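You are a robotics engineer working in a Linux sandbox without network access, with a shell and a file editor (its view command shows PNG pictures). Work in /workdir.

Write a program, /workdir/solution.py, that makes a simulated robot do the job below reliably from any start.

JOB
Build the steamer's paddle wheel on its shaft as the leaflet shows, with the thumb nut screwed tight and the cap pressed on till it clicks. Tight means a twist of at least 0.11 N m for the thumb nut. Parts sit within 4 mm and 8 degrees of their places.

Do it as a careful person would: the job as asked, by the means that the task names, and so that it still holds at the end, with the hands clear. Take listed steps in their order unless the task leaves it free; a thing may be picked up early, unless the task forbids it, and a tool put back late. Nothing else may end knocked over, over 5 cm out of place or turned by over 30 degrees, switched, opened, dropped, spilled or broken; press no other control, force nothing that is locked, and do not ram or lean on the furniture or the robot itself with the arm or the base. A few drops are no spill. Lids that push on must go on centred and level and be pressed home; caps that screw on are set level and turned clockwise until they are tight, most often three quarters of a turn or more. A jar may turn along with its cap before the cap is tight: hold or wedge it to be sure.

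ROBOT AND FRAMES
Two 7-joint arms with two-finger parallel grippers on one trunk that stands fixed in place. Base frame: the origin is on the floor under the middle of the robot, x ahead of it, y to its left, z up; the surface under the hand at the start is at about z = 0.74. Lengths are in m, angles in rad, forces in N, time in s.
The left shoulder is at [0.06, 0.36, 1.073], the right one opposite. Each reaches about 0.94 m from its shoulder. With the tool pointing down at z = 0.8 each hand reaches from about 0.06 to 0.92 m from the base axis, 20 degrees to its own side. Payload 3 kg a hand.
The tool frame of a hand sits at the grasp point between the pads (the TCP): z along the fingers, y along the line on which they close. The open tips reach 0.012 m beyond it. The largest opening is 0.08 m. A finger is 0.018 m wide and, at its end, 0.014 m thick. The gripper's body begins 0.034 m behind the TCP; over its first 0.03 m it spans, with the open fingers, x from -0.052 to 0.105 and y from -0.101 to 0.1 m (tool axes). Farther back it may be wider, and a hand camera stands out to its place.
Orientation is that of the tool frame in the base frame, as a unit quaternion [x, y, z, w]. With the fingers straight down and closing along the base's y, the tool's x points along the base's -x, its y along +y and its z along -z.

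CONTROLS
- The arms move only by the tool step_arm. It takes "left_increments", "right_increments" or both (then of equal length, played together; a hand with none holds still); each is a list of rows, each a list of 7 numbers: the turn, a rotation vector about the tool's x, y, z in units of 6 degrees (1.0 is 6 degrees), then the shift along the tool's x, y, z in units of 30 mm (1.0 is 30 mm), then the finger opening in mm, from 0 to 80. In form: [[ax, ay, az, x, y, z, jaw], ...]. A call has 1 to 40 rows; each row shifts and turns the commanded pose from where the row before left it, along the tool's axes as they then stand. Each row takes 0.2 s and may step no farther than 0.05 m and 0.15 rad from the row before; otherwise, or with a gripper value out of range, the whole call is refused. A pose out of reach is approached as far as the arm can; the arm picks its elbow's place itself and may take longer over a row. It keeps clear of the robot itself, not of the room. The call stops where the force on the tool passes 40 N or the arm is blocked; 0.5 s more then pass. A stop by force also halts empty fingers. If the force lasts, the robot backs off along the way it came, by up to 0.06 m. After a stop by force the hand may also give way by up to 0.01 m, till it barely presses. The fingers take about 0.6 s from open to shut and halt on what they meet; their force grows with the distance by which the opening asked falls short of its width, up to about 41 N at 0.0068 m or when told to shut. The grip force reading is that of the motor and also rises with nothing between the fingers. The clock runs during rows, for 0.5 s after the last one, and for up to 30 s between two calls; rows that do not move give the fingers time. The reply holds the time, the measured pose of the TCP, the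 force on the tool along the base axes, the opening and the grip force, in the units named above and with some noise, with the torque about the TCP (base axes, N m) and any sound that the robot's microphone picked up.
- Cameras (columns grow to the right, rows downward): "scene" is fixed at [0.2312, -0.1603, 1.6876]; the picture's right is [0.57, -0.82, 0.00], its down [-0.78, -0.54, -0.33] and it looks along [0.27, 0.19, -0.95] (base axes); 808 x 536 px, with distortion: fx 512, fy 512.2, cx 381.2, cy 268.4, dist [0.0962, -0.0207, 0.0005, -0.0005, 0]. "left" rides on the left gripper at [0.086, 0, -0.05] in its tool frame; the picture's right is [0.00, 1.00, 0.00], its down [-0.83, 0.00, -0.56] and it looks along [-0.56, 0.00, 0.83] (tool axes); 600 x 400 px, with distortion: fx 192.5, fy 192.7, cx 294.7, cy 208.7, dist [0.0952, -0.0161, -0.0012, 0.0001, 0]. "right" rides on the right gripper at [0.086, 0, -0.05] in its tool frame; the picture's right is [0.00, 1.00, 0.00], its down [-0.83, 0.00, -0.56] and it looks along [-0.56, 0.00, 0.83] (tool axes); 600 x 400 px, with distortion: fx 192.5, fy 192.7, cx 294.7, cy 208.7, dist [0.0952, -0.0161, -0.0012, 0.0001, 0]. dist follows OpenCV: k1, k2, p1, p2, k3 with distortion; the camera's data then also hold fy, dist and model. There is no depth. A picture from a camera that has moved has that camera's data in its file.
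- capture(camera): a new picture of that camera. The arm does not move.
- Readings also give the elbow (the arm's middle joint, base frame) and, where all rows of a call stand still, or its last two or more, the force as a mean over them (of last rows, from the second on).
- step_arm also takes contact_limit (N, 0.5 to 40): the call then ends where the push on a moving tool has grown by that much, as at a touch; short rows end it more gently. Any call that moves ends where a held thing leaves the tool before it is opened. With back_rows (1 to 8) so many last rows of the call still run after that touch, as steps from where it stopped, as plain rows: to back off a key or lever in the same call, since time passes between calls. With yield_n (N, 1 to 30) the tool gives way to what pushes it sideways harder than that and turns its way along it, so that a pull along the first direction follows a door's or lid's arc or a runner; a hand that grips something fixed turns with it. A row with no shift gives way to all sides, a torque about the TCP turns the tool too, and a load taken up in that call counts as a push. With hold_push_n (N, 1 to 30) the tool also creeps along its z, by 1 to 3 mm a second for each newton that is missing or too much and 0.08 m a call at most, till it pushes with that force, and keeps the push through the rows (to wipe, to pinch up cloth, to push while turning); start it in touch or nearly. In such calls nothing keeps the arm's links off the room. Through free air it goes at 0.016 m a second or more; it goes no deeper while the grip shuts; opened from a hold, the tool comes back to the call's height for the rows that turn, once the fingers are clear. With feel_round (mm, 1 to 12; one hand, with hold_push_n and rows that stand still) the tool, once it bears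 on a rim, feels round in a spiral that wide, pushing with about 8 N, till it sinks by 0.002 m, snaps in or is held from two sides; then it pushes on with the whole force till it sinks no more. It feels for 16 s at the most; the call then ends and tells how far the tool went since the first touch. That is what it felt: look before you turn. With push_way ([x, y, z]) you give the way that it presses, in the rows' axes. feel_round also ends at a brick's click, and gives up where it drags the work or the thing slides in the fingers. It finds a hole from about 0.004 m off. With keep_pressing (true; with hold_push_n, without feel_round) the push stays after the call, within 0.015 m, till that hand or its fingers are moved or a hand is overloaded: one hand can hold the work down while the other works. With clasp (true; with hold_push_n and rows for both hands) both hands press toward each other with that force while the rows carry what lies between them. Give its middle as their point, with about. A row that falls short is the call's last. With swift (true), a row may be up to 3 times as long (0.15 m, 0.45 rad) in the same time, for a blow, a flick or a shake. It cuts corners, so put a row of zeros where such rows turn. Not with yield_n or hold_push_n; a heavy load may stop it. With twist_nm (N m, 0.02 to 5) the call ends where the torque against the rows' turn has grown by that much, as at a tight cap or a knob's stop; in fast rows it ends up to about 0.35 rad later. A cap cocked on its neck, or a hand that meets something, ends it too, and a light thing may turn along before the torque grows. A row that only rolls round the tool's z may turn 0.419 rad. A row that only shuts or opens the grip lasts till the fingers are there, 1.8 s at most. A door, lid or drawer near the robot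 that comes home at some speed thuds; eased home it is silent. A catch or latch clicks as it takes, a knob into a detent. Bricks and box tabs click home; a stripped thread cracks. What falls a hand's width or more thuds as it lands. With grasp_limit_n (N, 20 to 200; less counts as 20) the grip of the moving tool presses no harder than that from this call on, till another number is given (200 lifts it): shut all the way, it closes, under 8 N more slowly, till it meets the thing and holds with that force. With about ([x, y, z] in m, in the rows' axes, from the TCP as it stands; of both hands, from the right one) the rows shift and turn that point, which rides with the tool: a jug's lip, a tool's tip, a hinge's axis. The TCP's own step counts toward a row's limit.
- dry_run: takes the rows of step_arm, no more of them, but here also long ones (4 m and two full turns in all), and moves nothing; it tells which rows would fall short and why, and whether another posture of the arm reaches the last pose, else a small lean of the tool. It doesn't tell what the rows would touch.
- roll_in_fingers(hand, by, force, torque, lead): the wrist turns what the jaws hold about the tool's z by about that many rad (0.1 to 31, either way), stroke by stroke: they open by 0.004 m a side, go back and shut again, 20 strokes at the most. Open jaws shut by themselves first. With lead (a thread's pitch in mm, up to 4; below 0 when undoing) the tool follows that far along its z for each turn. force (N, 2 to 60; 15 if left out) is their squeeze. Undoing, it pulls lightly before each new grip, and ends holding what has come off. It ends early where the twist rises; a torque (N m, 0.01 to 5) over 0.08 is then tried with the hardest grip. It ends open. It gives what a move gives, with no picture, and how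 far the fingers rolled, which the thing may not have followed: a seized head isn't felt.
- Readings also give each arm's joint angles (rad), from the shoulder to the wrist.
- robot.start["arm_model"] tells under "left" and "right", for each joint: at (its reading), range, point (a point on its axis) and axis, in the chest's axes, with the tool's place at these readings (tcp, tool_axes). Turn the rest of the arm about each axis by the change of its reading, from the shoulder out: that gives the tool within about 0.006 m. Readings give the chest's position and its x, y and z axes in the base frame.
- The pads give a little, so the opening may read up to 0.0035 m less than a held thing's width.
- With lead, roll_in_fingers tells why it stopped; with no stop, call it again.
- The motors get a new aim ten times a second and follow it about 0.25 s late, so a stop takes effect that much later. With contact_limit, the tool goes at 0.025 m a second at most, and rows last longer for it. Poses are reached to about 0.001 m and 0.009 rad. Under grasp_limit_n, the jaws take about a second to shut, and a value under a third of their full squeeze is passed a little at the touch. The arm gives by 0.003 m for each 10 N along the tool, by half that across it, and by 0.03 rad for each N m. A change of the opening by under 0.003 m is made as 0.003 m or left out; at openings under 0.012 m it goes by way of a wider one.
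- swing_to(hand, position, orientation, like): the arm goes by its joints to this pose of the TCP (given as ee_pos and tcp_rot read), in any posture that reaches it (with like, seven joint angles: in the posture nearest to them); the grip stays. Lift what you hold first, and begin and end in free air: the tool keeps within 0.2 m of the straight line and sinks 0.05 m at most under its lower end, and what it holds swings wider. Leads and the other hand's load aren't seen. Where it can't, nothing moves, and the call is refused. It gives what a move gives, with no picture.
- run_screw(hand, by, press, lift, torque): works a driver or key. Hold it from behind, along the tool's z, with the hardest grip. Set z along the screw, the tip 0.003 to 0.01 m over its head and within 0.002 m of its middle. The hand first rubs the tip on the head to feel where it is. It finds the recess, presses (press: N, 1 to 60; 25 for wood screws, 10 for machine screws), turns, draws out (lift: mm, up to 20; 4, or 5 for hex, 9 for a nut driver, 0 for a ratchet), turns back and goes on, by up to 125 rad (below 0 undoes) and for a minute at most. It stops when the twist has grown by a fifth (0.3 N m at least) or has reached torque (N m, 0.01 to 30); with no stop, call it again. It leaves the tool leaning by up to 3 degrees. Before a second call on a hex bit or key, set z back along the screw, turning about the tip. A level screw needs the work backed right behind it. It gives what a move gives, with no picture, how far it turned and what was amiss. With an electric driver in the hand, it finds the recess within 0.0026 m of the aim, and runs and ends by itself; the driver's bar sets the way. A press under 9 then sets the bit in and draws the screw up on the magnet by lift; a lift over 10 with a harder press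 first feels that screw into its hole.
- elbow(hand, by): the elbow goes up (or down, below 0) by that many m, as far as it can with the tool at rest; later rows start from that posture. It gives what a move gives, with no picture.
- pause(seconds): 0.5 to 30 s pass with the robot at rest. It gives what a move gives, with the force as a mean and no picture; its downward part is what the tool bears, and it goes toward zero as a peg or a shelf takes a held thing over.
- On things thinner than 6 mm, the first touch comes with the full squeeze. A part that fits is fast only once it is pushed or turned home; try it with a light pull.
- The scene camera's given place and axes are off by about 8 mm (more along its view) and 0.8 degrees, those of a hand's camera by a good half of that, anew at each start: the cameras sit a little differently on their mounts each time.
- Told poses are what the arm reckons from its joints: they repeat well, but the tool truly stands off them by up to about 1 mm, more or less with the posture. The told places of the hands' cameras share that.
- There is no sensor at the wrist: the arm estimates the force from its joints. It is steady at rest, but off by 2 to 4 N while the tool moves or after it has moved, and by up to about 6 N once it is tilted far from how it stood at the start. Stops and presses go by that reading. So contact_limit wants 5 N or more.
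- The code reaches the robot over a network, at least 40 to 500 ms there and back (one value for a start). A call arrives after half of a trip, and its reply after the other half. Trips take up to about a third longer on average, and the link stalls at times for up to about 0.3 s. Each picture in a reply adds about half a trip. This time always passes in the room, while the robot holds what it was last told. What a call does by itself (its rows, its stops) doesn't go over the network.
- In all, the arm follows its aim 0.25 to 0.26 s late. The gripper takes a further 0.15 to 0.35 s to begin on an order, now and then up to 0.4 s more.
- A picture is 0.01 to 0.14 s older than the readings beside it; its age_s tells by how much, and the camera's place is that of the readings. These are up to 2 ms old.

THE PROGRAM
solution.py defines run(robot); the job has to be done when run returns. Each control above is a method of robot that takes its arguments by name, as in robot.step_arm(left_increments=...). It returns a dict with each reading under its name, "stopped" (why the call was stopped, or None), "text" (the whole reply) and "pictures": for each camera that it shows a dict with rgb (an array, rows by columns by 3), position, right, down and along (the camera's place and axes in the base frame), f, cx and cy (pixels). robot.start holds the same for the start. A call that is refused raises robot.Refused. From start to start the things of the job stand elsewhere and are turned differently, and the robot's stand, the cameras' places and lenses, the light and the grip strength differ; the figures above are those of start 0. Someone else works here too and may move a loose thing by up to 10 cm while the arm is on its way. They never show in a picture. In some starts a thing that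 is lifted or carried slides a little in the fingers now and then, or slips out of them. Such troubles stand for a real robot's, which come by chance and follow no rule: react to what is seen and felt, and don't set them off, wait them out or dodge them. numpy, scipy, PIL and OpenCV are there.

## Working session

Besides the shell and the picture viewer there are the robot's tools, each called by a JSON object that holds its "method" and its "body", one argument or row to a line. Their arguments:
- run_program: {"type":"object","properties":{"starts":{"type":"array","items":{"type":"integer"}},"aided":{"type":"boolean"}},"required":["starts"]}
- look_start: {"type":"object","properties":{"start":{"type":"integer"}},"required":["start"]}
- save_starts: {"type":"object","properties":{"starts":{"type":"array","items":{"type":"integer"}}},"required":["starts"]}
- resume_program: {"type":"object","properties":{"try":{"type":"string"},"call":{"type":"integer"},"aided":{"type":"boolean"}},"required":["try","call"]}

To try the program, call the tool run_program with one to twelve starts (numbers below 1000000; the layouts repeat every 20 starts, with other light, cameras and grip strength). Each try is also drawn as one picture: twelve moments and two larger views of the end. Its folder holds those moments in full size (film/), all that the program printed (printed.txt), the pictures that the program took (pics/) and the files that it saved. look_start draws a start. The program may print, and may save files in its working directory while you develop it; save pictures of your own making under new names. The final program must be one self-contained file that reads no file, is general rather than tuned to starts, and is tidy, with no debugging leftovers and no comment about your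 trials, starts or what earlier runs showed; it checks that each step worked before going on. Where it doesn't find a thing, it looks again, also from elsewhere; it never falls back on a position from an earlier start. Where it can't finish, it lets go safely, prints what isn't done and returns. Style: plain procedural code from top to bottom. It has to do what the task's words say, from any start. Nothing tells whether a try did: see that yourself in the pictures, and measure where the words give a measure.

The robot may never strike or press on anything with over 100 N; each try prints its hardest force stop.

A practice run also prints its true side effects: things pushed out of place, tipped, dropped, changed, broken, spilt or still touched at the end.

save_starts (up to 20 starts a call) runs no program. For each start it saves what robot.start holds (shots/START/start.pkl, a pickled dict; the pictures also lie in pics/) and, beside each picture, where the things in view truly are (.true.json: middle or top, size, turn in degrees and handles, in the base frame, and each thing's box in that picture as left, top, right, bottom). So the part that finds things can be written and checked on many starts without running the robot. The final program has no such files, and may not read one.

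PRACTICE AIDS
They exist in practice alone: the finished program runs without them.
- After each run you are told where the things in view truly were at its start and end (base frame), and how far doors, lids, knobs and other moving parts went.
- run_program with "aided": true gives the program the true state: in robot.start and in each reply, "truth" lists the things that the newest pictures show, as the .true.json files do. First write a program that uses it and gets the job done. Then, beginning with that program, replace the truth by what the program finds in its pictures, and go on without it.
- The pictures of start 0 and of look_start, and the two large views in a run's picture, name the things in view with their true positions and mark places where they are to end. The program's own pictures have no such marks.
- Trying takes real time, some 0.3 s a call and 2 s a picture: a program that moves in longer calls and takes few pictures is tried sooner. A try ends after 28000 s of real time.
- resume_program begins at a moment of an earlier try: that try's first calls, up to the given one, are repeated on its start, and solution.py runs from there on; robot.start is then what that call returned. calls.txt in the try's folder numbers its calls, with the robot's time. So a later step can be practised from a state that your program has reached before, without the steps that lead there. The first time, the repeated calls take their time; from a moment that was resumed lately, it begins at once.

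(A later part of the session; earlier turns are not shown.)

View /workdir/w/a.png

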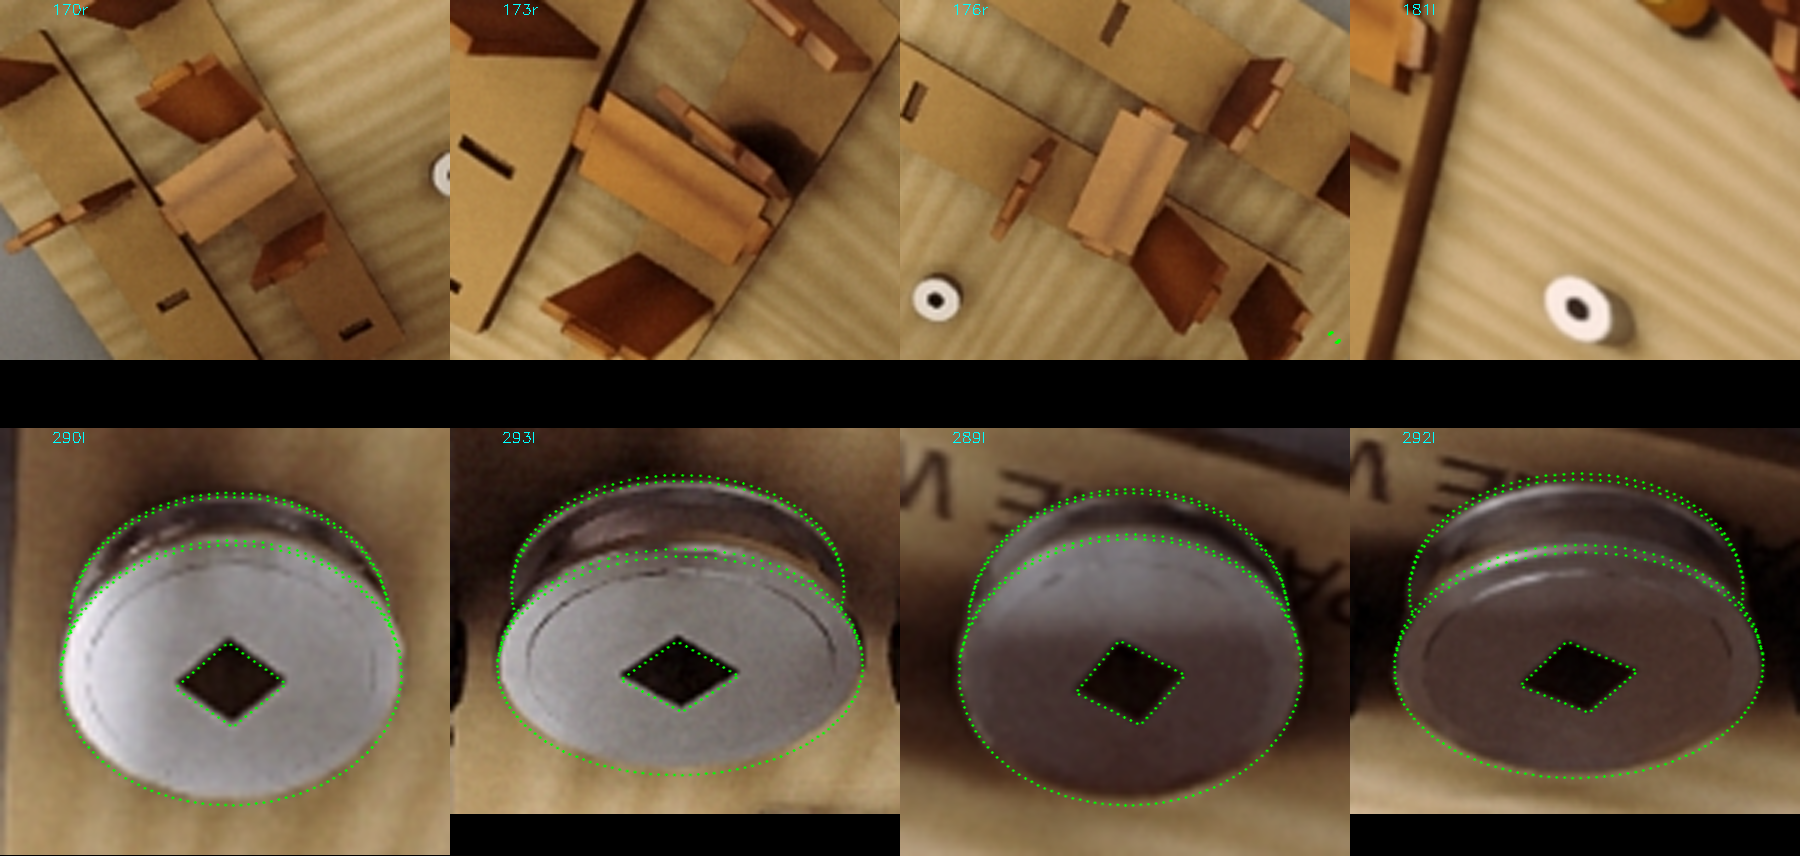

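```bash
cd /workdir/w; wc -l p*.py; cat p1_geom.py p2_fit.py
```

```text
  183 p1_geom.py
  244 p2_fit.py
  141 p3_move.py
   98 p4_plan.py
  218 p5_find.py
  430 p6_job.py
   26 probe_lib.py
 1340 total
import cv2
import numpy as np
from scipy.spatial import cKDTree
from scipy.spatial.transform import Rotation

MM = 0.001
DEG = np.pi / 180


# ---------------------------------------------------------------- poses

def frame(p=(0, 0, 0), yaw=0.0):
    """An upright pose as a 4 x 4 matrix."""
    pose = np.eye(4)
    pose[:2, :2] = [[np.cos(yaw), -np.sin(yaw)], [np.sin(yaw), np.cos(yaw)]]
    pose[:3, 3] = p
    return pose


def twist(v):
    """The pose that shifts by v[:3] and turns by the rotation vector v[3:]."""
    pose = frame(v[:3])
    pose[:3, :3] = Rotation.from_rotvec(v[3:]).as_matrix()
    return pose


def untwist(pose):
    return np.r_[pose[:3, 3], Rotation.from_matrix(pose[:3, :3]).as_rotvec()]


def inv(pose):
    return np.linalg.inv(pose)


def apply(pose, points):
    return np.asarray(points) @ pose[:3, :3].T + pose[:3, 3]


def raised(pose, height):
    return frame((0, 0, height)) @ pose


def yaw_of(pose):
    return np.arctan2(pose[1, 0], pose[0, 0])


def tilt_of(pose):
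    return np.arccos(np.clip(pose[2, 2], -1, 1))


def wrap(angle, period=2 * np.pi):
    return (angle + period / 2) % period - period / 2


def unit(v):
    return v / np.maximum(np.linalg.norm(v, axis=-1, keepdims=True), 1e-12)


# ---------------------------------------------------------------- shapes of the parts (mm)

def loft(*levels, smooth=False):
    """A convex solid through counter-clockwise outlines, each at its height: its face planes and its edges."""
    rings = [np.c_[outline, np.full(len(outline), z)] * MM for outline, z in levels]
    sides = [unit(np.cross(np.roll(a, -1, 0) - a, b - a)) for a, b in zip(rings, rings[1:])]
    up = np.tile([0, 0, 1.0], (len(rings[0]), 1))
    faces = [-up] + sides + [up]
    planes = [np.c_[side, -(side * ring).sum(1)] for side, ring in zip(sides, rings)]
    edges = []
    for ring, below, above in zip(rings, faces, faces[1:]):
        edges += [(*edge, False) for edge in zip(ring, np.roll(ring, -1, 0), above, below)]
    for a, b, side in zip(rings, rings[1:], sides):
        edges += [(*edge, smooth) for edge in zip(a, b, np.roll(side, 1, 0), side)]
    return {"planes": np.vstack(planes + [[0, 0, 1, -rings[-1][0, 2]], [0, 0, -1, rings[0][0, 2]]]), "edges": edges}


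def oblong(x0, x1, y0, y1, yaw=0.0):
    return np.array([[x0, y0], [x1, y0], [x1, y1], [x0, y1]]) @ frame(yaw=yaw)[:2, :2].T


def circle(radius, count=32):
    angles = np.arange(count) * 2 * np.pi / count
    return radius * (1 + 3.3 / count ** 2) * np.c_[np.cos(angles), np.sin(angles)]


def box(x0, x1, y0, y1, z0, z1, yaw=0.0):
    return loft((oblong(x0, x1, y0, y1, yaw), z0), (oblong(x0, x1, y0, y1, yaw), z1))


def drum(radius, z0, z1, bevel=None):
    """A round solid; bevel gives the radius and height at which a chamfer on top of it ends."""
    levels = [(radius, z0), (radius, z1)] + [bevel] * bool(bevel)
    return loft(*[(circle(r), z) for r, z in levels], smooth=True)


def mouth(outline, z):
    """The edges of a hole in a top face."""
    a = np.c_[outline, np.full(len(outline), z)] * MM
    up = np.array([0, 0, 1.0])
    return [(p, q, up, unit(np.cross(up, q - p)), False) for p, q in zip(a, np.roll(a, -1, 0))]


def shape(solids, holes=(), step=1.0):
    """A union of convex solids, with points strung along the edges that are not buried in it."""
    rows = []
    for p, q, n1, n2, smooth in [e for s in solids for e in s["edges"]] + list(holes):
        count = max(1, round(np.linalg.norm(q - p) / (step * MM)))
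        for t in (np.arange(count) + 0.5) / count:
            rows.append(np.r_[p + t * (q - p), unit(q - p), n1, n2, smooth, np.linalg.norm(q - p) / count])
    rows = np.array(rows)
    model = {"planes": np.vstack([s["planes"] for s in solids]),
             "first": np.cumsum([0] + [len(s["planes"]) for s in solids[:-1]])}
    keep = np.ones(len(rows), bool)
    if len(solids) > 1:
        p, n1, n2 = rows[:, :3], rows[:, 6:9], rows[:, 9:12]
        own = np.arange(len(rows)) < len(rows) - sum(
            max(1, round(np.linalg.norm(e[1] - e[0]) / (step * MM))) for e in holes)
        cos = (n1 * n2).sum(1, keepdims=True)
        for way in (unit(n1 + n2), unit(n1 - cos * n2) - 0.3 * n2, unit(n2 - cos * n1) - 0.3 * n1):
            depth = (p + 5e-5 * way) @ model["planes"][:, :3].T + model["planes"][:, 3]
            buried = (np.maximum.reduceat(depth, model["first"], 1) < 0).any(1)
            keep &= ~(buried & own & (rows[:, 12] == 0))
    rows = rows[keep]
    model.update(point=rows[:, :3], along=rows[:, 3:6], n1=rows[:, 6:9], n2=rows[:, 9:12],
                 smooth=rows[:, 12] > 0, span=rows[:, 13], hole=np.zeros(len(rows), bool))
    if len(solids) > 1:
        model["hole"] = ~own[keep]
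    return model


def joined(pieces):
    """One shape out of several, each at its pose."""
    models = []
    for kind, pose in pieces:
        model = dict(SHAPES[kind], point=apply(pose, SHAPES[kind]["point"]), planes=SHAPES[kind]["planes"] @ inv(pose))
        model.update({key: model[key] @ pose[:3, :3].T for key in ("along", "n1", "n2")})
        model["first"] = model["first"] + sum(len(m["planes"]) for m in models)
        models.append(model)
    return {key: np.concatenate([m[key] for m in models]) for key in models[0]}


def rim_shape():
    solids = [drum(12.5, 0, 18)]
    for yaw in np.arange(8) * np.pi / 4:
        solids += [box(30, 39.8, -6.4, 6.4, 0, 6, yaw), box(56.2, 67, -6.4, 6.4, 0, 6, yaw),
                   box(30, 67, 2.7, 6.4, 0, 6, yaw), box(30, 67, -6.4, -2.7, 0, 6, yaw),
                   box(11, 31, -2.95, 2.95, 0.6, 5.4, yaw),
                   box(57.15, 61.15, -22.5, 22.5, 0.6, 5.4, yaw + np.pi / 8),
                   box(29.45, 33.35, -9, 9, 0.6, 5.4, yaw + np.pi / 8)]
    return shape(solids, mouth(oblong(-5.1, 5.1, -5.1, 5.1), 18), 1.5)


def pad_shape():
    """A fingertip's black pad, without the edges that its rubber bumps and the finger break."""
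    pad = box(-8.65, 8.65, 0, 9.35, -6.9, 8.4)
    pad["edges"] = [e for e in pad["edges"] if e[0][1] != e[1][1] or (e[0][1] > 0 and e[0][2] != e[1][2])]
    return shape([pad], step=0.5)


SQUARE = oblong(-4.85, 4.85, -4.85, 4.85)
TAB, TAB_END = oblong(-8, 8, -2.5, 2.5), oblong(-6.75, 6.75, -1.25, 1.25)
SHAPES = {
    "stand": shape([drum(45, 0, 12.3, (43.3, 14)), drum(12, 14, 26), drum(3.75, 122, 156.2, (3, 157)),
                    loft((SQUARE, 26), (SQUARE, 119.7), (0.78 * SQUARE, 122))]),
    "shaft": shape([drum(3.75, 122, 156.2, (3, 157)), loft((SQUARE, 100), (SQUARE, 119.7), (0.78 * SQUARE, 122))]),
    "rim": rim_shape(),
    "paddle": shape([box(-17, 17, -2.5, 2.5, 6, 66), loft((TAB_END, 0), (TAB, 2), (TAB, 70), (TAB_END, 72))]),
    "sleeve": shape([drum(11, 0, 48)], mouth(circle(7.35), 48)),
    "pulley": shape([drum(22, 0, 1), drum(18, 1, 11), drum(22, 11, 12)], mouth(oblong(-5.1, 5.1, -5.1, 5.1), 12)),
    "collar": shape([drum(11, 0, 10)], mouth(circle(4.15), 10)),
    "nut": shape([drum(8.6, 0, 4.5), drum(13, 4.5, 13.2, (12.2, 14))], mouth(circle(4.15), 14)),
    "cap": shape([drum(8, 0, 11.5, (6.4, 15))]),
    "board": shape([box(-150, 150, -310, 310, -6, 0)], step=4),
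    "peg": shape([drum(6, 0, 20)]),
    "rack": shape([box(-108, 108, -20, 20, 0, 8)], step=3),
    "pad": pad_shape(),
    "finger": shape([box(-9, 9, 0, 14, -8, 9), loft((oblong(-11, 11, 0, 27), -36), (oblong(-9, 9, 0, 16), 0))],
                    step=3),
    "palm": shape([box(-32, 32, -102, 102, -110, -34)], step=20),
}
RACK_PLACES = [frame((x, y, 2 * MM), np.pi / 2) for y in (-0.262, -0.19) for x in (-0.08, -0.02, 0.04, 0.1)]
FITTINGS = [("peg", frame((0.1, 0.11, 0))), ("rack", frame((0.01, -0.19, 0))), ("rack", frame((0.01, -0.262, 0)))]
FITTINGS += [("paddle", place) for place in RACK_PLACES]
SHAPES["kit"] = joined([("board", frame())] + FITTINGS)


# ---------------------------------------------------------------- cameras and the fitting of shapes

EYE = twist([0.086, 0, -0.05, 0, -0.5968, 0]) @ frame(yaw=np.pi / 2)
MOUNT = {}


def make_view(hand, picture, tool=None, gap=0.08):
    """A picture with its camera's told pose, its lens, and the pose of the tool that carries it."""
    told = frame(picture["position"])
    axes = np.array([picture["right"], picture["down"], picture["along"]], float).T
    told[:3, :3] = Rotation.from_matrix(axes).as_matrix()
    rgb = np.asarray(picture["rgb"])
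    lens = np.array([[picture["f"], 0, picture["cx"]], [0, picture["fy"], picture["cy"]], [0, 0, 1.0]])
    return {"hand": hand, "told": told, "lens": lens, "dist": np.array(picture["dist"], float), "rgb": rgb,
            "smooth": cv2.GaussianBlur(rgb.astype(np.float32), (0, 0), 0.5), "tool": tool, "gap": gap,
            "slack": np.eye(4), "bias": np.zeros(2)}


def camera_of(view):
    return view["told"] @ MOUNT.get(view["hand"], np.eye(4)) @ view["slack"]


def project(view, points):
    """Pixels of points that are given in the camera's frame."""
    k1, k2, p1, p2 = view["dist"][:4]
    depth = np.maximum(points[..., 2], 1e-4)
    x, y = points[..., 0] / depth, points[..., 1] / depth
    rr = x * x + y * y
    near = np.minimum(rr, 3.5)
    gain = 1 + k1 * near + k2 * near * near
    u = x * gain + 2 * p1 * x * y + p2 * (near + 2 * x * x)
    v = y * gain + 2 * p2 * x * y + p1 * (near + 2 * y * y)
    lens = view["lens"]
    return np.stack([lens[0, 0] * u + lens[0, 2], lens[1, 1] * v + lens[1, 2]], -1)


def pixels(view, points):
    return project(view, apply(inv(camera_of(view)), points))


def sample(image, uv):
    flat = uv.reshape(-1, 2).astype(np.float32)
    count = len(flat)
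    flat = np.vstack([flat, np.zeros((-count % 1024, 2), np.float32)]).reshape(-1, 1024, 2)
    values = cv2.remap(image, flat, None, cv2.INTER_CUBIC, borderMode=cv2.BORDER_REPLICATE)
    return values.reshape(flat.shape[0] * 1024, -1)[:count].reshape(uv.shape[:-1] + (-1,))


def hidden(model, pose, eye, points, margin=-1e-4):
    """Which points the shape, grown by the margin, hides from the eye."""
    eye, points = apply(inv(pose), eye), apply(inv(pose), points)
    low, high = model["point"].min(0), model["point"].max(0)
    aside = np.linalg.norm(np.cross(unit(points - eye), (low + high) / 2 - eye), axis=1)
    near = aside < np.linalg.norm(high - low) / 2 + 2 * max(margin, 0)
    normals, offsets = model["planes"][:, :3], model["planes"][:, 3] - margin
    at_point = (points[near] @ normals.T + offsets).astype(np.float32)
    at_eye = (normals @ eye + offsets).astype(np.float32)
    with np.errstate(divide="ignore", invalid="ignore"):
        cut = at_point / (at_point - at_eye)
    enter = np.maximum.reduceat(np.where(at_point > 0, np.where(at_eye > 0, 2, cut), 0), model["first"], 1)
    leave = np.minimum.reduceat(np.where((at_eye > 0) & (at_point <= 0), cut, 1), model["first"], 1)
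    near[near] = (enter < leave).any(1)
    return near


def hand_blocks(view):
    """The fingers and the body of the camera's own hand, as things that hide others."""
    if view["tool"] is None:
        return []
    half = view["gap"] / 2
    return [(SHAPES["finger"], view["tool"] @ frame(yaw=turn) @ frame((0, half, 0))) for turn in (0, np.pi)] + [
        (SHAPES["palm"], view["tool"])]


def item(kind, pose, free=(5, 5, 0, 0, 0, 0), hand=None):
    """A part at a pose, in the base frame or in a hand's; free tells how well that is known (mm and degrees)."""
    return loosen({"kind": kind, "pose": pose.copy(), "hand": hand}, *free)


def loosen(thing, *free):
    thing["free"] = np.maximum(np.array(free, float), 1e-4) * np.repeat([MM, DEG], 3)
    return thing


def placed(thing, view):
    if not thing["hand"]:
        return thing["pose"]
    return camera_of(view) @ inv(EYE @ MOUNT.get(view["hand"], np.eye(4))) @ thing["pose"]


def visible_edges(view, things, blocks=(), margin=1.5 * MM, apart=2.0):
    """The edge points of the things that the view shows clear of other edges."""
    camera = camera_of(view)
    eye, back = camera[:3, 3], inv(camera)
    height, width = view["rgb"].shape[:2]
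    poses = [placed(t, view) for t in things]
    found = []
    for number, (thing, pose) in enumerate(zip(things, poses)):
        model = SHAPES[thing["kind"]]
        sight = unit(apply(inv(pose), eye) - model["point"])
        face1, face2 = (model["n1"] * sight).sum(1), (model["n2"] * sight).sum(1)
        outline = (face1 > 0) != (face2 > 0)
        shown = np.where(model["smooth"], outline, (face1 > 0) | (face2 > 0))
        index = np.flatnonzero(np.where(model["hole"], face1 > 0.15, shown))
        local = apply(back @ pose, model["point"][index])
        uv = project(view, local)
        inside = (local[:, 2] > 0.02) & (uv > 8).all(1) & (uv < [width - 9, height - 9]).all(1)
        index = index[inside]
        for other, other_pose in zip(things, poses):
            if len(index):
                index = index[~hidden(SHAPES[other["kind"]], other_pose, eye, apply(pose, model["point"][index]))]
        for block, block_pose in list(blocks) + hand_blocks(view) * (thing["kind"] != "pad"):
            if len(index):
                index = index[~hidden(block, block_pose, eye, apply(pose, model["point"][index]), margin)]
        point = model["point"][index]
        uv = project(view, apply(back @ pose, point))
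        run = project(view, apply(back @ pose, point + model["along"][index] * model["span"][index, None])) - uv
        found.append((np.full(len(index), number), point, uv, unit(run) @ [[0, 1], [-1, 0]],
                      np.linalg.norm(run, axis=1), (outline | model["hole"])[index], model["along"][index]))
    owner, point, uv, normal, length, outline, along = (np.concatenate(c) for c in zip(*found))
    keep = np.ones(len(uv), bool)
    if apart and len(uv):
        run = normal @ [[0, -1], [1, 0]] * length[:, None]
        for these, rivals in ((outline, outline), (~outline, slice(None))):
            tree = cKDTree(np.vstack([(uv + share * run)[rivals] for share in (-1 / 3, 0, 1 / 3)]))
            for offset in np.r_[np.arange(1.0, apart + 0.01, 0.5), -np.arange(1.0, apart + 0.01, 0.5)]:
                keep[these] &= tree.query((uv + offset * normal)[these])[0] > 0.5
    return {"owner": owner[keep], "point": point[keep], "uv": uv[keep], "normal": normal[keep],
            "length": np.minimum(length[keep], 2.5), "outline": outline[keep], "along": along[keep]}


def find_edges(view, edges, reach):
    """For each edge point the picture's edge nearby: its pixel, its contrast and its side of brightness."""
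    steps = np.arange(-reach - 1, reach + 1.01, 0.5)
    normal = edges["normal"]
    line = edges["uv"][:, None] + steps[:, None] * normal[:, None]
    along = normal @ [[0, -1], [1, 0]]
    colour = sum(sample(view["smooth"], line + s * along[:, None]) for s in (-0.8, 0, 0.8)) / 3
    change = colour[:, 2:] - colour[:, :-2]
    slope = np.linalg.norm(change, axis=2)
    peak = (slope[:, 1:-1] >= slope[:, :-2]) & (slope[:, 1:-1] > slope[:, 2:])
    liking = peak * slope[:, 1:-1] * np.exp(-(steps[2:-2] / reach) ** 2)
    rows, best = np.arange(len(slope)), liking.argmax(1) + 1
    before, top, after = slope[rows, best - 1], slope[rows, best], slope[rows, best + 1]
    offset = steps[best + 1] + 0.25 * np.clip((after - before) / np.maximum(2 * top - before - after, 1e-6), -1, 1)
    contrast = top * (liking.max(1) > 0)
    return edges["uv"] + offset[:, None] * normal, contrast, np.sign(change[rows, best].sum(1))


def fit(views, things, blocks=(), reaches=(4, 2.5, 1.5, 1.5), mount=None, slack=(0.1, 0.02)):
    """Moves the things till their edges lie on those in the pictures, by robust least squares.

    With mount (mm, degrees) the cameras' seats are adjusted too; slack is each view's own error.
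    Blur shifts edges toward their dark or bright side: each view has a bias for standing things and one for held ones.
    Each thing gets a "match", the share of its visible outline that the pictures bear out.
    """
    hands = sorted({v["hand"] for v in views})
    held = np.array([[bool(t["hand"])] for t in things])
    at_mount = 6 * len(things)
    at_view = at_mount + 6 * len(hands)
    scale = np.repeat([MM, DEG], 3)
    spread = np.concatenate(
        [t["free"] for t in things] + [np.repeat(mount or (1e-4, 1e-4), 3) * scale] * len(hands)
        + [np.r_[np.repeat(slack if len(views) > 1 else (1e-4, 1e-4), 3) * scale, 0.3, 0.5]] * len(views))
    moved = np.concatenate([np.zeros(at_view)] + [np.r_[untwist(v["slack"]), v["bias"]] for v in views])
    for reach in reaches:
        seen = [visible_edges(v, things, blocks, margin=(mount or (1.5,))[0] * MM) for v in views]
        pairs = [(n, v, e, *find_edges(v, e, reach)) for n, (v, e) in enumerate(zip(views, seen)) if len(e["uv"])]
        for _ in range(4):
            system, pull = np.diag(spread ** -2), -moved / spread ** 2
            good, total = np.zeros(len(things)), np.zeros(len(things))
            for number, view, edges, target, contrast, side in pairs:
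                back = inv(camera_of(view))
                to_camera = np.array([back @ placed(t, view) for t in things])[edges["owner"]]
                local = np.einsum("nij,nj->ni", to_camera[:, :3, :3], edges["point"]) + to_camera[:, :3, 3]
                uv, normal = project(view, local), edges["normal"]
                rate = np.stack([((project(view, local + d) - uv) * normal).sum(1) for d in np.eye(3) * 1e-6], 1) / 1e-6
                in_hand = held[edges["owner"]]
                sides = side[:, None] * np.c_[~in_hand, in_hand]
                miss = ((target - uv) * normal).sum(1) - sides @ view["bias"]
                weight = edges["length"] * np.clip((contrast - 2) / 8, 0, 1) / (1 + (miss / (0.25 * reach)) ** 2)
                slopes = np.zeros((len(uv), len(spread)))
                own = np.einsum("nij,ni->nj", to_camera[:, :3, :3], rate)
                columns = 6 * edges["owner"][:, None] + np.arange(6)
                slopes[np.arange(len(uv))[:, None], columns] = np.c_[own, np.cross(edges["point"], own)]
                by_camera = -np.c_[rate, np.cross(local, rate)]
                first = at_mount + 6 * hands.index(view["hand"])
                slopes[:, first:first + 6] = by_camera
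                slopes[:, at_view + 8 * number:at_view + 8 * number + 8] = np.c_[by_camera * ~in_hand, sides]
                system += slopes.T @ (slopes * weight[:, None])
                pull += slopes.T @ (weight * miss)
                outline = edges["length"] * edges["outline"]
                np.add.at(total, edges["owner"], outline)
                np.add.at(good, edges["owner"], outline * np.clip((contrast - 2) / 6, 0, 1) * (np.abs(miss) < 0.7))
            change = spread * np.linalg.solve(system * np.outer(spread, spread), pull * spread)
            moved += change
            for n, thing in enumerate(things):
                thing["pose"] = thing["pose"] @ twist(change[6 * n:6 * n + 6])
            for n, hand in enumerate(hands):
                MOUNT[hand] = MOUNT.get(hand, np.eye(4)) @ twist(change[at_mount + 6 * n:at_mount + 6 * n + 6])
            for n, view in enumerate(views):
                own = change[at_view + 8 * n:at_view + 8 * n + 8]
                view.update(slack=view["slack"] @ twist(own[:6]), bias=view["bias"] + own[6:])
    for n, thing in enumerate(things):
        thing.update(match=good[n] / max(total[n], 1), seen=total[n])


def span(half, step):
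    count = int(half / step + 0.5)
    return np.arange(-count, count + 1) * step


def search(views, thing, x=(0,), y=(0,), z=(0,), yaw=(0,), blocks=(), within=np.inf, level=False):
    """Tries a grid of shifts (mm) and turns (degrees) and leaves the thing where the pictures' edges agree most.

    Only the edges within so many mm of the thing's axis count, and with level only those that run across it.
    Returns the agreement at each turn and shift.
    """
    shifts = np.stack(np.meshgrid(x, y, z), -1).reshape(-1, 3) * MM
    scores = np.zeros((len(yaw), len(shifts)))
    for view in views:
        gx, gy = (cv2.Sobel(view["smooth"], -1, *d, scale=0.125) for d in ((1, 0), (0, 1)))
        tensor = cv2.GaussianBlur(np.dstack([(gx * gx).sum(2), (gx * gy).sum(2), (gy * gy).sum(2)]), (0, 0), 0.8)
        for row, turn in enumerate(yaw):
            turned = dict(thing, pose=thing["pose"] @ frame(yaw=turn * DEG))
            edges = visible_edges(view, [turned], blocks, apart=0)
            pick = np.flatnonzero((np.linalg.norm(edges["point"][:, :2], axis=1) < within * MM)
                                  & (np.abs(edges["along"][:, 2]) < (0.5 if level else 2)))
            if len(pick) < 10:
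                continue
            pick = pick[np.unique(np.linspace(0, len(pick) - 1, 350).astype(int))]
            points = apply(frame(yaw=turn * DEG), edges["point"][pick]) + shifts[:, None]
            uv = project(view, apply(inv(camera_of(view)) @ placed(thing, view), points))
            xx, xy, yy = np.moveaxis(sample(tensor, uv), -1, 0)
            nx, ny = edges["normal"][pick].T
            across = np.sqrt(np.maximum(xx * nx * nx + 2 * xy * nx * ny + yy * ny * ny, 0))
            along = np.sqrt(np.maximum(xx + yy - across ** 2, 0))
            length = edges["length"][pick]
            scores[row] += ((across - along) / (across + along + 8)) @ length / length.sum()
    row, column = np.unravel_index(scores.argmax(), scores.shape)
    thing["pose"] = thing["pose"] @ frame(shifts[column], yaw[row] * DEG)
    return scores / len(views)
```

```bash
cd /workdir/w; cat p3_move.py p4_plan.py
```

```text
# ---------------------------------------------------------------- the arms

ARM = {}
BOARD_Z = 0.749
HANDS = ("left", "right")
SIDE = {"left": 1, "right": -1}


class Unfinished(Exception):
    """A step of the job cannot be done."""


class Setback(Exception):
    """Something is not as expected; the step can be tried again."""


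def wake(robot):
    start = robot.start
    chest = frame(start["chest position"])
    ARM.update(robot=robot, reading=start)
    for hand in HANDS:
        model = start["arm_model"][hand]
        rest = frame(model["tcp"])
        rest[:3, :3] = Rotation.from_matrix(np.array(model["tool_axes"]).T).as_matrix()
        ARM[hand] = {"aim": tool_of(hand), "jaw": 80.0, "rest": chest @ rest, "at": np.array(model["at"]),
                     "range": np.array(model["range"]), "axis": unit(np.array(model["axis"])),
                     "point": apply(chest, model["point"]), "load": None, "ground": BOARD_Z}


def tool_of(hand):
    pose = frame(ARM["reading"][hand + "_ee_pos"])
    pose[:3, :3] = Rotation.from_quat(ARM["reading"][hand + "_tcp_rot"]).as_matrix()
    return pose


def gap_of(hand):
    return ARM["reading"][hand + "_finger_gap"]


def pointing(p, yaw, lean=0.0):
    """A tool pose, fingers down, facing along yaw with the camera behind; lean lowers the camera's side."""
    return frame(p, yaw) @ twist([0, 0, 0, 0, np.pi - lean, 0])


def forward(hand, angles):
    """The tool's pose at these joint angles, and its rates with each of them."""
    arm = ARM[hand]
    turns = Rotation.from_rotvec(arm["axis"] * (angles - arm["at"])[:, None]).as_matrix()
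    pose, link, axes, points = np.eye(4), np.eye(4), [], []
    for turn, axis, point in zip(turns, arm["axis"], arm["point"]):
        axes.append(pose[:3, :3] @ axis)
        points.append(apply(pose, point))
        link[:3, :3], link[:3, 3] = turn, point - turn @ point
        pose = pose @ link
    pose = pose @ arm["rest"]
    return pose, np.vstack([np.cross(axes, pose[:3, 3] - points).T, np.array(axes).T])


def posture(hand, goal):
    """Joint angles that reach the goal with the elbow up and well within their ranges, or None."""
    arm = ARM[hand]
    low, high = arm["range"].T
    offset = goal[:3, 3] - arm["point"][0]
    angles = np.array([np.arctan2(offset[1], offset[0]) * arm["axis"][0, 2], 0.3, 0, 1.9, 0, 0.9, 0])
    pose, rates = forward(hand, angles)
    roll = untwist(inv(pose) @ frame() @ np.block([[goal[:3, :3], pose[:3, 3:]], [np.zeros(3), 1]]))[5]
    angles[6] = roll * np.sign(rates[3:, 6] @ pose[:3, 2])
    moving = [0, 1, 3, 4, 5, 6]
    for _ in range(40):
        pose, rates = forward(hand, angles)
        miss = np.r_[goal[:3, 3] - pose[:3, 3], Rotation.from_matrix(goal[:3, :3] @ pose[:3, :3].T).as_rotvec()]
        if np.abs(miss).max() < 5e-4:
            middle = (low[6] + high[6]) / 2
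            angles[6] = middle + wrap(angles[6] - middle)
            spare = np.where(np.arange(7) == 3, 0.05, 0.15)
            return angles if (angles > low + spare).all() and (angles < high - spare).all() and angles[3] > 0.75 else None
        rates = rates[:, moving]
        change = rates.T @ np.linalg.solve(rates @ rates.T + 1e-4 * np.eye(6), miss)
        angles[moving] += change / max(1, np.abs(change).max() / 0.4)
    return None


def strain(angles):
    """How awkward a posture is: stretched or folded, or with the wrist nearly straight or rolled far."""
    excess = [3 * (1.3 - angles[3]), 8 * (angles[3] - 2.75), 2 * (0.45 - angles[5])]
    return (np.maximum(excess, 0) ** 2).sum() + 0.3 * angles[4] ** 2 + 0.03 * (angles[6] + np.pi / 4) ** 2


def call(control, hand, **options):
    """Runs one of the robot's own routines; the hand's aim is afterwards where it stands."""
    ARM["reading"] = reply = getattr(ARM["robot"], control)(hand=hand, **options)
    ARM[hand]["aim"] = tool_of(hand)
    return reply


def glide(hand, goal=None, jaw=None, pace=0.035, rest=0, **options):
    """Moves the tool along a straight line. Returns why it was stopped, or None."""
    arm = ARM[hand]
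    start = arm["aim"]
    goal = start if goal is None else goal
    arm["jaw"] = arm["jaw"] if jaw is None else float(jaw)
    turn, shift = untwist(inv(start) @ goal)[3:], goal[:3, 3] - start[:3, 3]
    count = min(40 - rest, int(max(np.linalg.norm(shift) / pace, np.linalg.norm(turn) / 0.12)) + 1)
    rows = []
    for n in range(count):
        axes = start[:3, :3] @ Rotation.from_rotvec(turn * n / count).as_matrix()
        rows.append([*(turn / count / (6 * DEG)), *(axes.T @ shift / count / 0.03), arm["jaw"]])
    rows = [[float(x) for x in row] for row in rows] + [[0] * 6 + [arm["jaw"]]] * rest
    ARM["reading"] = reply = ARM["robot"].step_arm(**{hand + "_increments": rows}, **options)
    miss = untwist(inv(goal) @ tool_of(hand))
    lost = reply["stopped"] or "hold_push_n" in options or np.abs(miss / np.repeat([3 * MM, 2 * DEG], 3)).max() > 1
    arm["aim"] = tool_of(hand) if lost else goal @ twist(miss * 0.5)
    return reply["stopped"]


def swing(hand, goal):
    """Goes through free air by the joints, into the elbow-up posture."""
    angles = posture(hand, goal)
    if angles is None:
        raise Unfinished(f"the {hand} hand cannot reach {np.round(goal[:3, 3], 3)}")
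    call("swing_to", hand, position=goal[:3, 3].tolist(), like=angles.tolist(),
         orientation=Rotation.from_matrix(goal[:3, :3]).as_quat().tolist())


def look(hand):
    """A new picture from the hand's camera, placed by the same readings that the moves go by."""
    view = make_view(hand, ARM["robot"].capture(camera=hand)["pictures"][hand], gap=gap_of(hand))
    view["tool"] = view["told"] @ inv(EYE)
    view["tool"][:3, 3] = tool_of(hand)[:3, 3]
    view["told"] = view["tool"] @ EYE
    return view


def viewpoint(target, distance, yaw, lean):
    """The tool pose from which the hand's camera has the target in the middle of its picture."""
    pose = pointing((0, 0, 0), yaw, lean)
    eye = pose @ EYE
    pose[:3, 3] = np.asarray(target) - distance * eye[:3, 2] - eye[:3, 3]
    return pose


# ---------------------------------------------------------------- room for the hand

FREE_Z = BOARD_Z + 0.18
WORLD = {}
BODY = [(-32, 32, -102, 102, -100, -34), (-52, 0, -30, 30, -100, -36), (30, 110, -26, 26, -85, -33),
        (-55, 55, -55, 55, -200, -100), (-95, 95, -95, 95, -300, -200)]
LEAFLET = np.array([(0.55 * h - 0.006, y, h) for h in np.arange(0, 0.27, 0.012) for y in span(0.26, 0.012)])


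def hand_boxes(jaw):
    """The low and high corners of the boxes that hold the hand, in the tool's frame."""
    finger = [(-9, 9, jaw / 2, jaw / 2 + 15, -10, 12), (-11, 11, jaw / 2, jaw / 2 + 27, -36, -10)]
    boxes = np.array(BODY + finger + [(x0, x1, -y1, -y0, z0, z1) for x0, x1, y0, y1, z0, z1 in finger]) * MM
    return boxes[:, 0::2], boxes[:, 1::2]


def built(kind):
    """The seats on the stand that hold a part of this kind."""
    return [seat for other, seat in WORLD["built"] if other == kind]


def others(*things):
    """The shape and pose of all else that is known to stand about."""
    return [(SHAPES[t["kind"]], t["pose"]) for t in WORLD["things"]
            if not t["hand"] and not any(t is thing for thing in things)]


def thinned(points):
    return points[np.unique(np.round(points / (4 * MM)), axis=0, return_index=True)[1]]


def obstacles(*but):
    """Points on and within everything that stands on the board, and on the leaflet behind it."""
    clouds = [apply(pose, model["point"] * (1, share, 1)) for model, pose in others(*but) for share in (1, 0.33)]
    return thinned(np.vstack(clouds + [apply(WORLD["leaflet"], LEAFLET)]))


def room(pose, jaw, points):
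    """How far the hand at this pose is from the nearest of the points, and its body from the board."""
    low, high = hand_boxes(jaw)
    local = apply(inv(pose), points)
    local = local[(np.abs(local[:, :2]) < 0.15).all(1), None]
    gaps = np.linalg.norm(np.maximum(np.maximum(low - local, local - high), 0), axis=2)
    lowest = pose[2, 3] + np.minimum(low * pose[2, :3], high * pose[2, :3]).sum(1)
    return min(gaps.min(initial=0.04), lowest[:len(BODY)].min() - BOARD_Z)


def cramp(pose, jaw, points):
    """How badly the hand lacks room at this pose."""
    clear = room(pose, jaw, points)
    return (max(0, 0.018 - clear) / 0.007) ** 2 if clear > 2.5 * MM else np.inf


def effort(hand, pose, jaw, points):
    """How bad a pose is to work at; infinite where it is out of reach or has no room."""
    tight = cramp(pose, jaw, points)
    angles = posture(hand, pose) if np.isfinite(tight) else None
    if angles is None or posture(hand, raised(pose, max(0.04, FREE_Z + 0.06 - pose[2, 3]))) is None:
        return np.inf
    return strain(angles) + tight


def hanging(hand, pose):
    """How far the hand and its load reach below the TCP."""
    load = ARM[hand]["load"]
    points = np.array([[0, 0, 0.015], [0.11, 0, -0.033]])
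    if load:
        points = np.vstack([points, apply(load["pose"], SHAPES[load["kind"]]["point"])])
    return -(points @ pose[2, :3]).min()


def travel(hand, goal, jaw=None):
    """Goes up, across in the free air over the board, and down to the goal."""
    start, ends = ARM[hand]["aim"], []
    for extra in np.arange(0, 0.1, 0.015):
        ends = [raised(p, max(0, FREE_Z + extra + hanging(hand, p) - p[2, 3])) for p in (start, goal)]
        first, last = (posture(hand, p) for p in ends)
        if first is None or last is None:
            break
        way = [forward(hand, first + t * (last - first))[0] for t in np.linspace(0.1, 0.9, 7)]
        leaflet = apply(WORLD["leaflet"], LEAFLET)
        if all(p[2, 3] - hanging(hand, p) > FREE_Z - 0.004 and room(p, 80, leaflet) > 0.005 for p in way):
            break
    if ends[0][2, 3] > start[2, 3] + 2 * MM:
        glide(hand, ends[0], pace=0.045)
    swing(hand, ends[1])
    if glide(hand, goal, jaw, contact_limit=12):
        raise Setback("the hand met something on its way down")


def take_turn(hand):
    """Parks the other hand out of this one's way."""
    ARM["busy"], other = hand, HANDS[hand == "left"]
    berth = pointing((0.36, 0.42 * SIDE[other], 1.05), 0)
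    if np.linalg.norm(tool_of(other)[:3, 3] - berth[:3, 3]) > 0.02:
        travel(other, berth)
```

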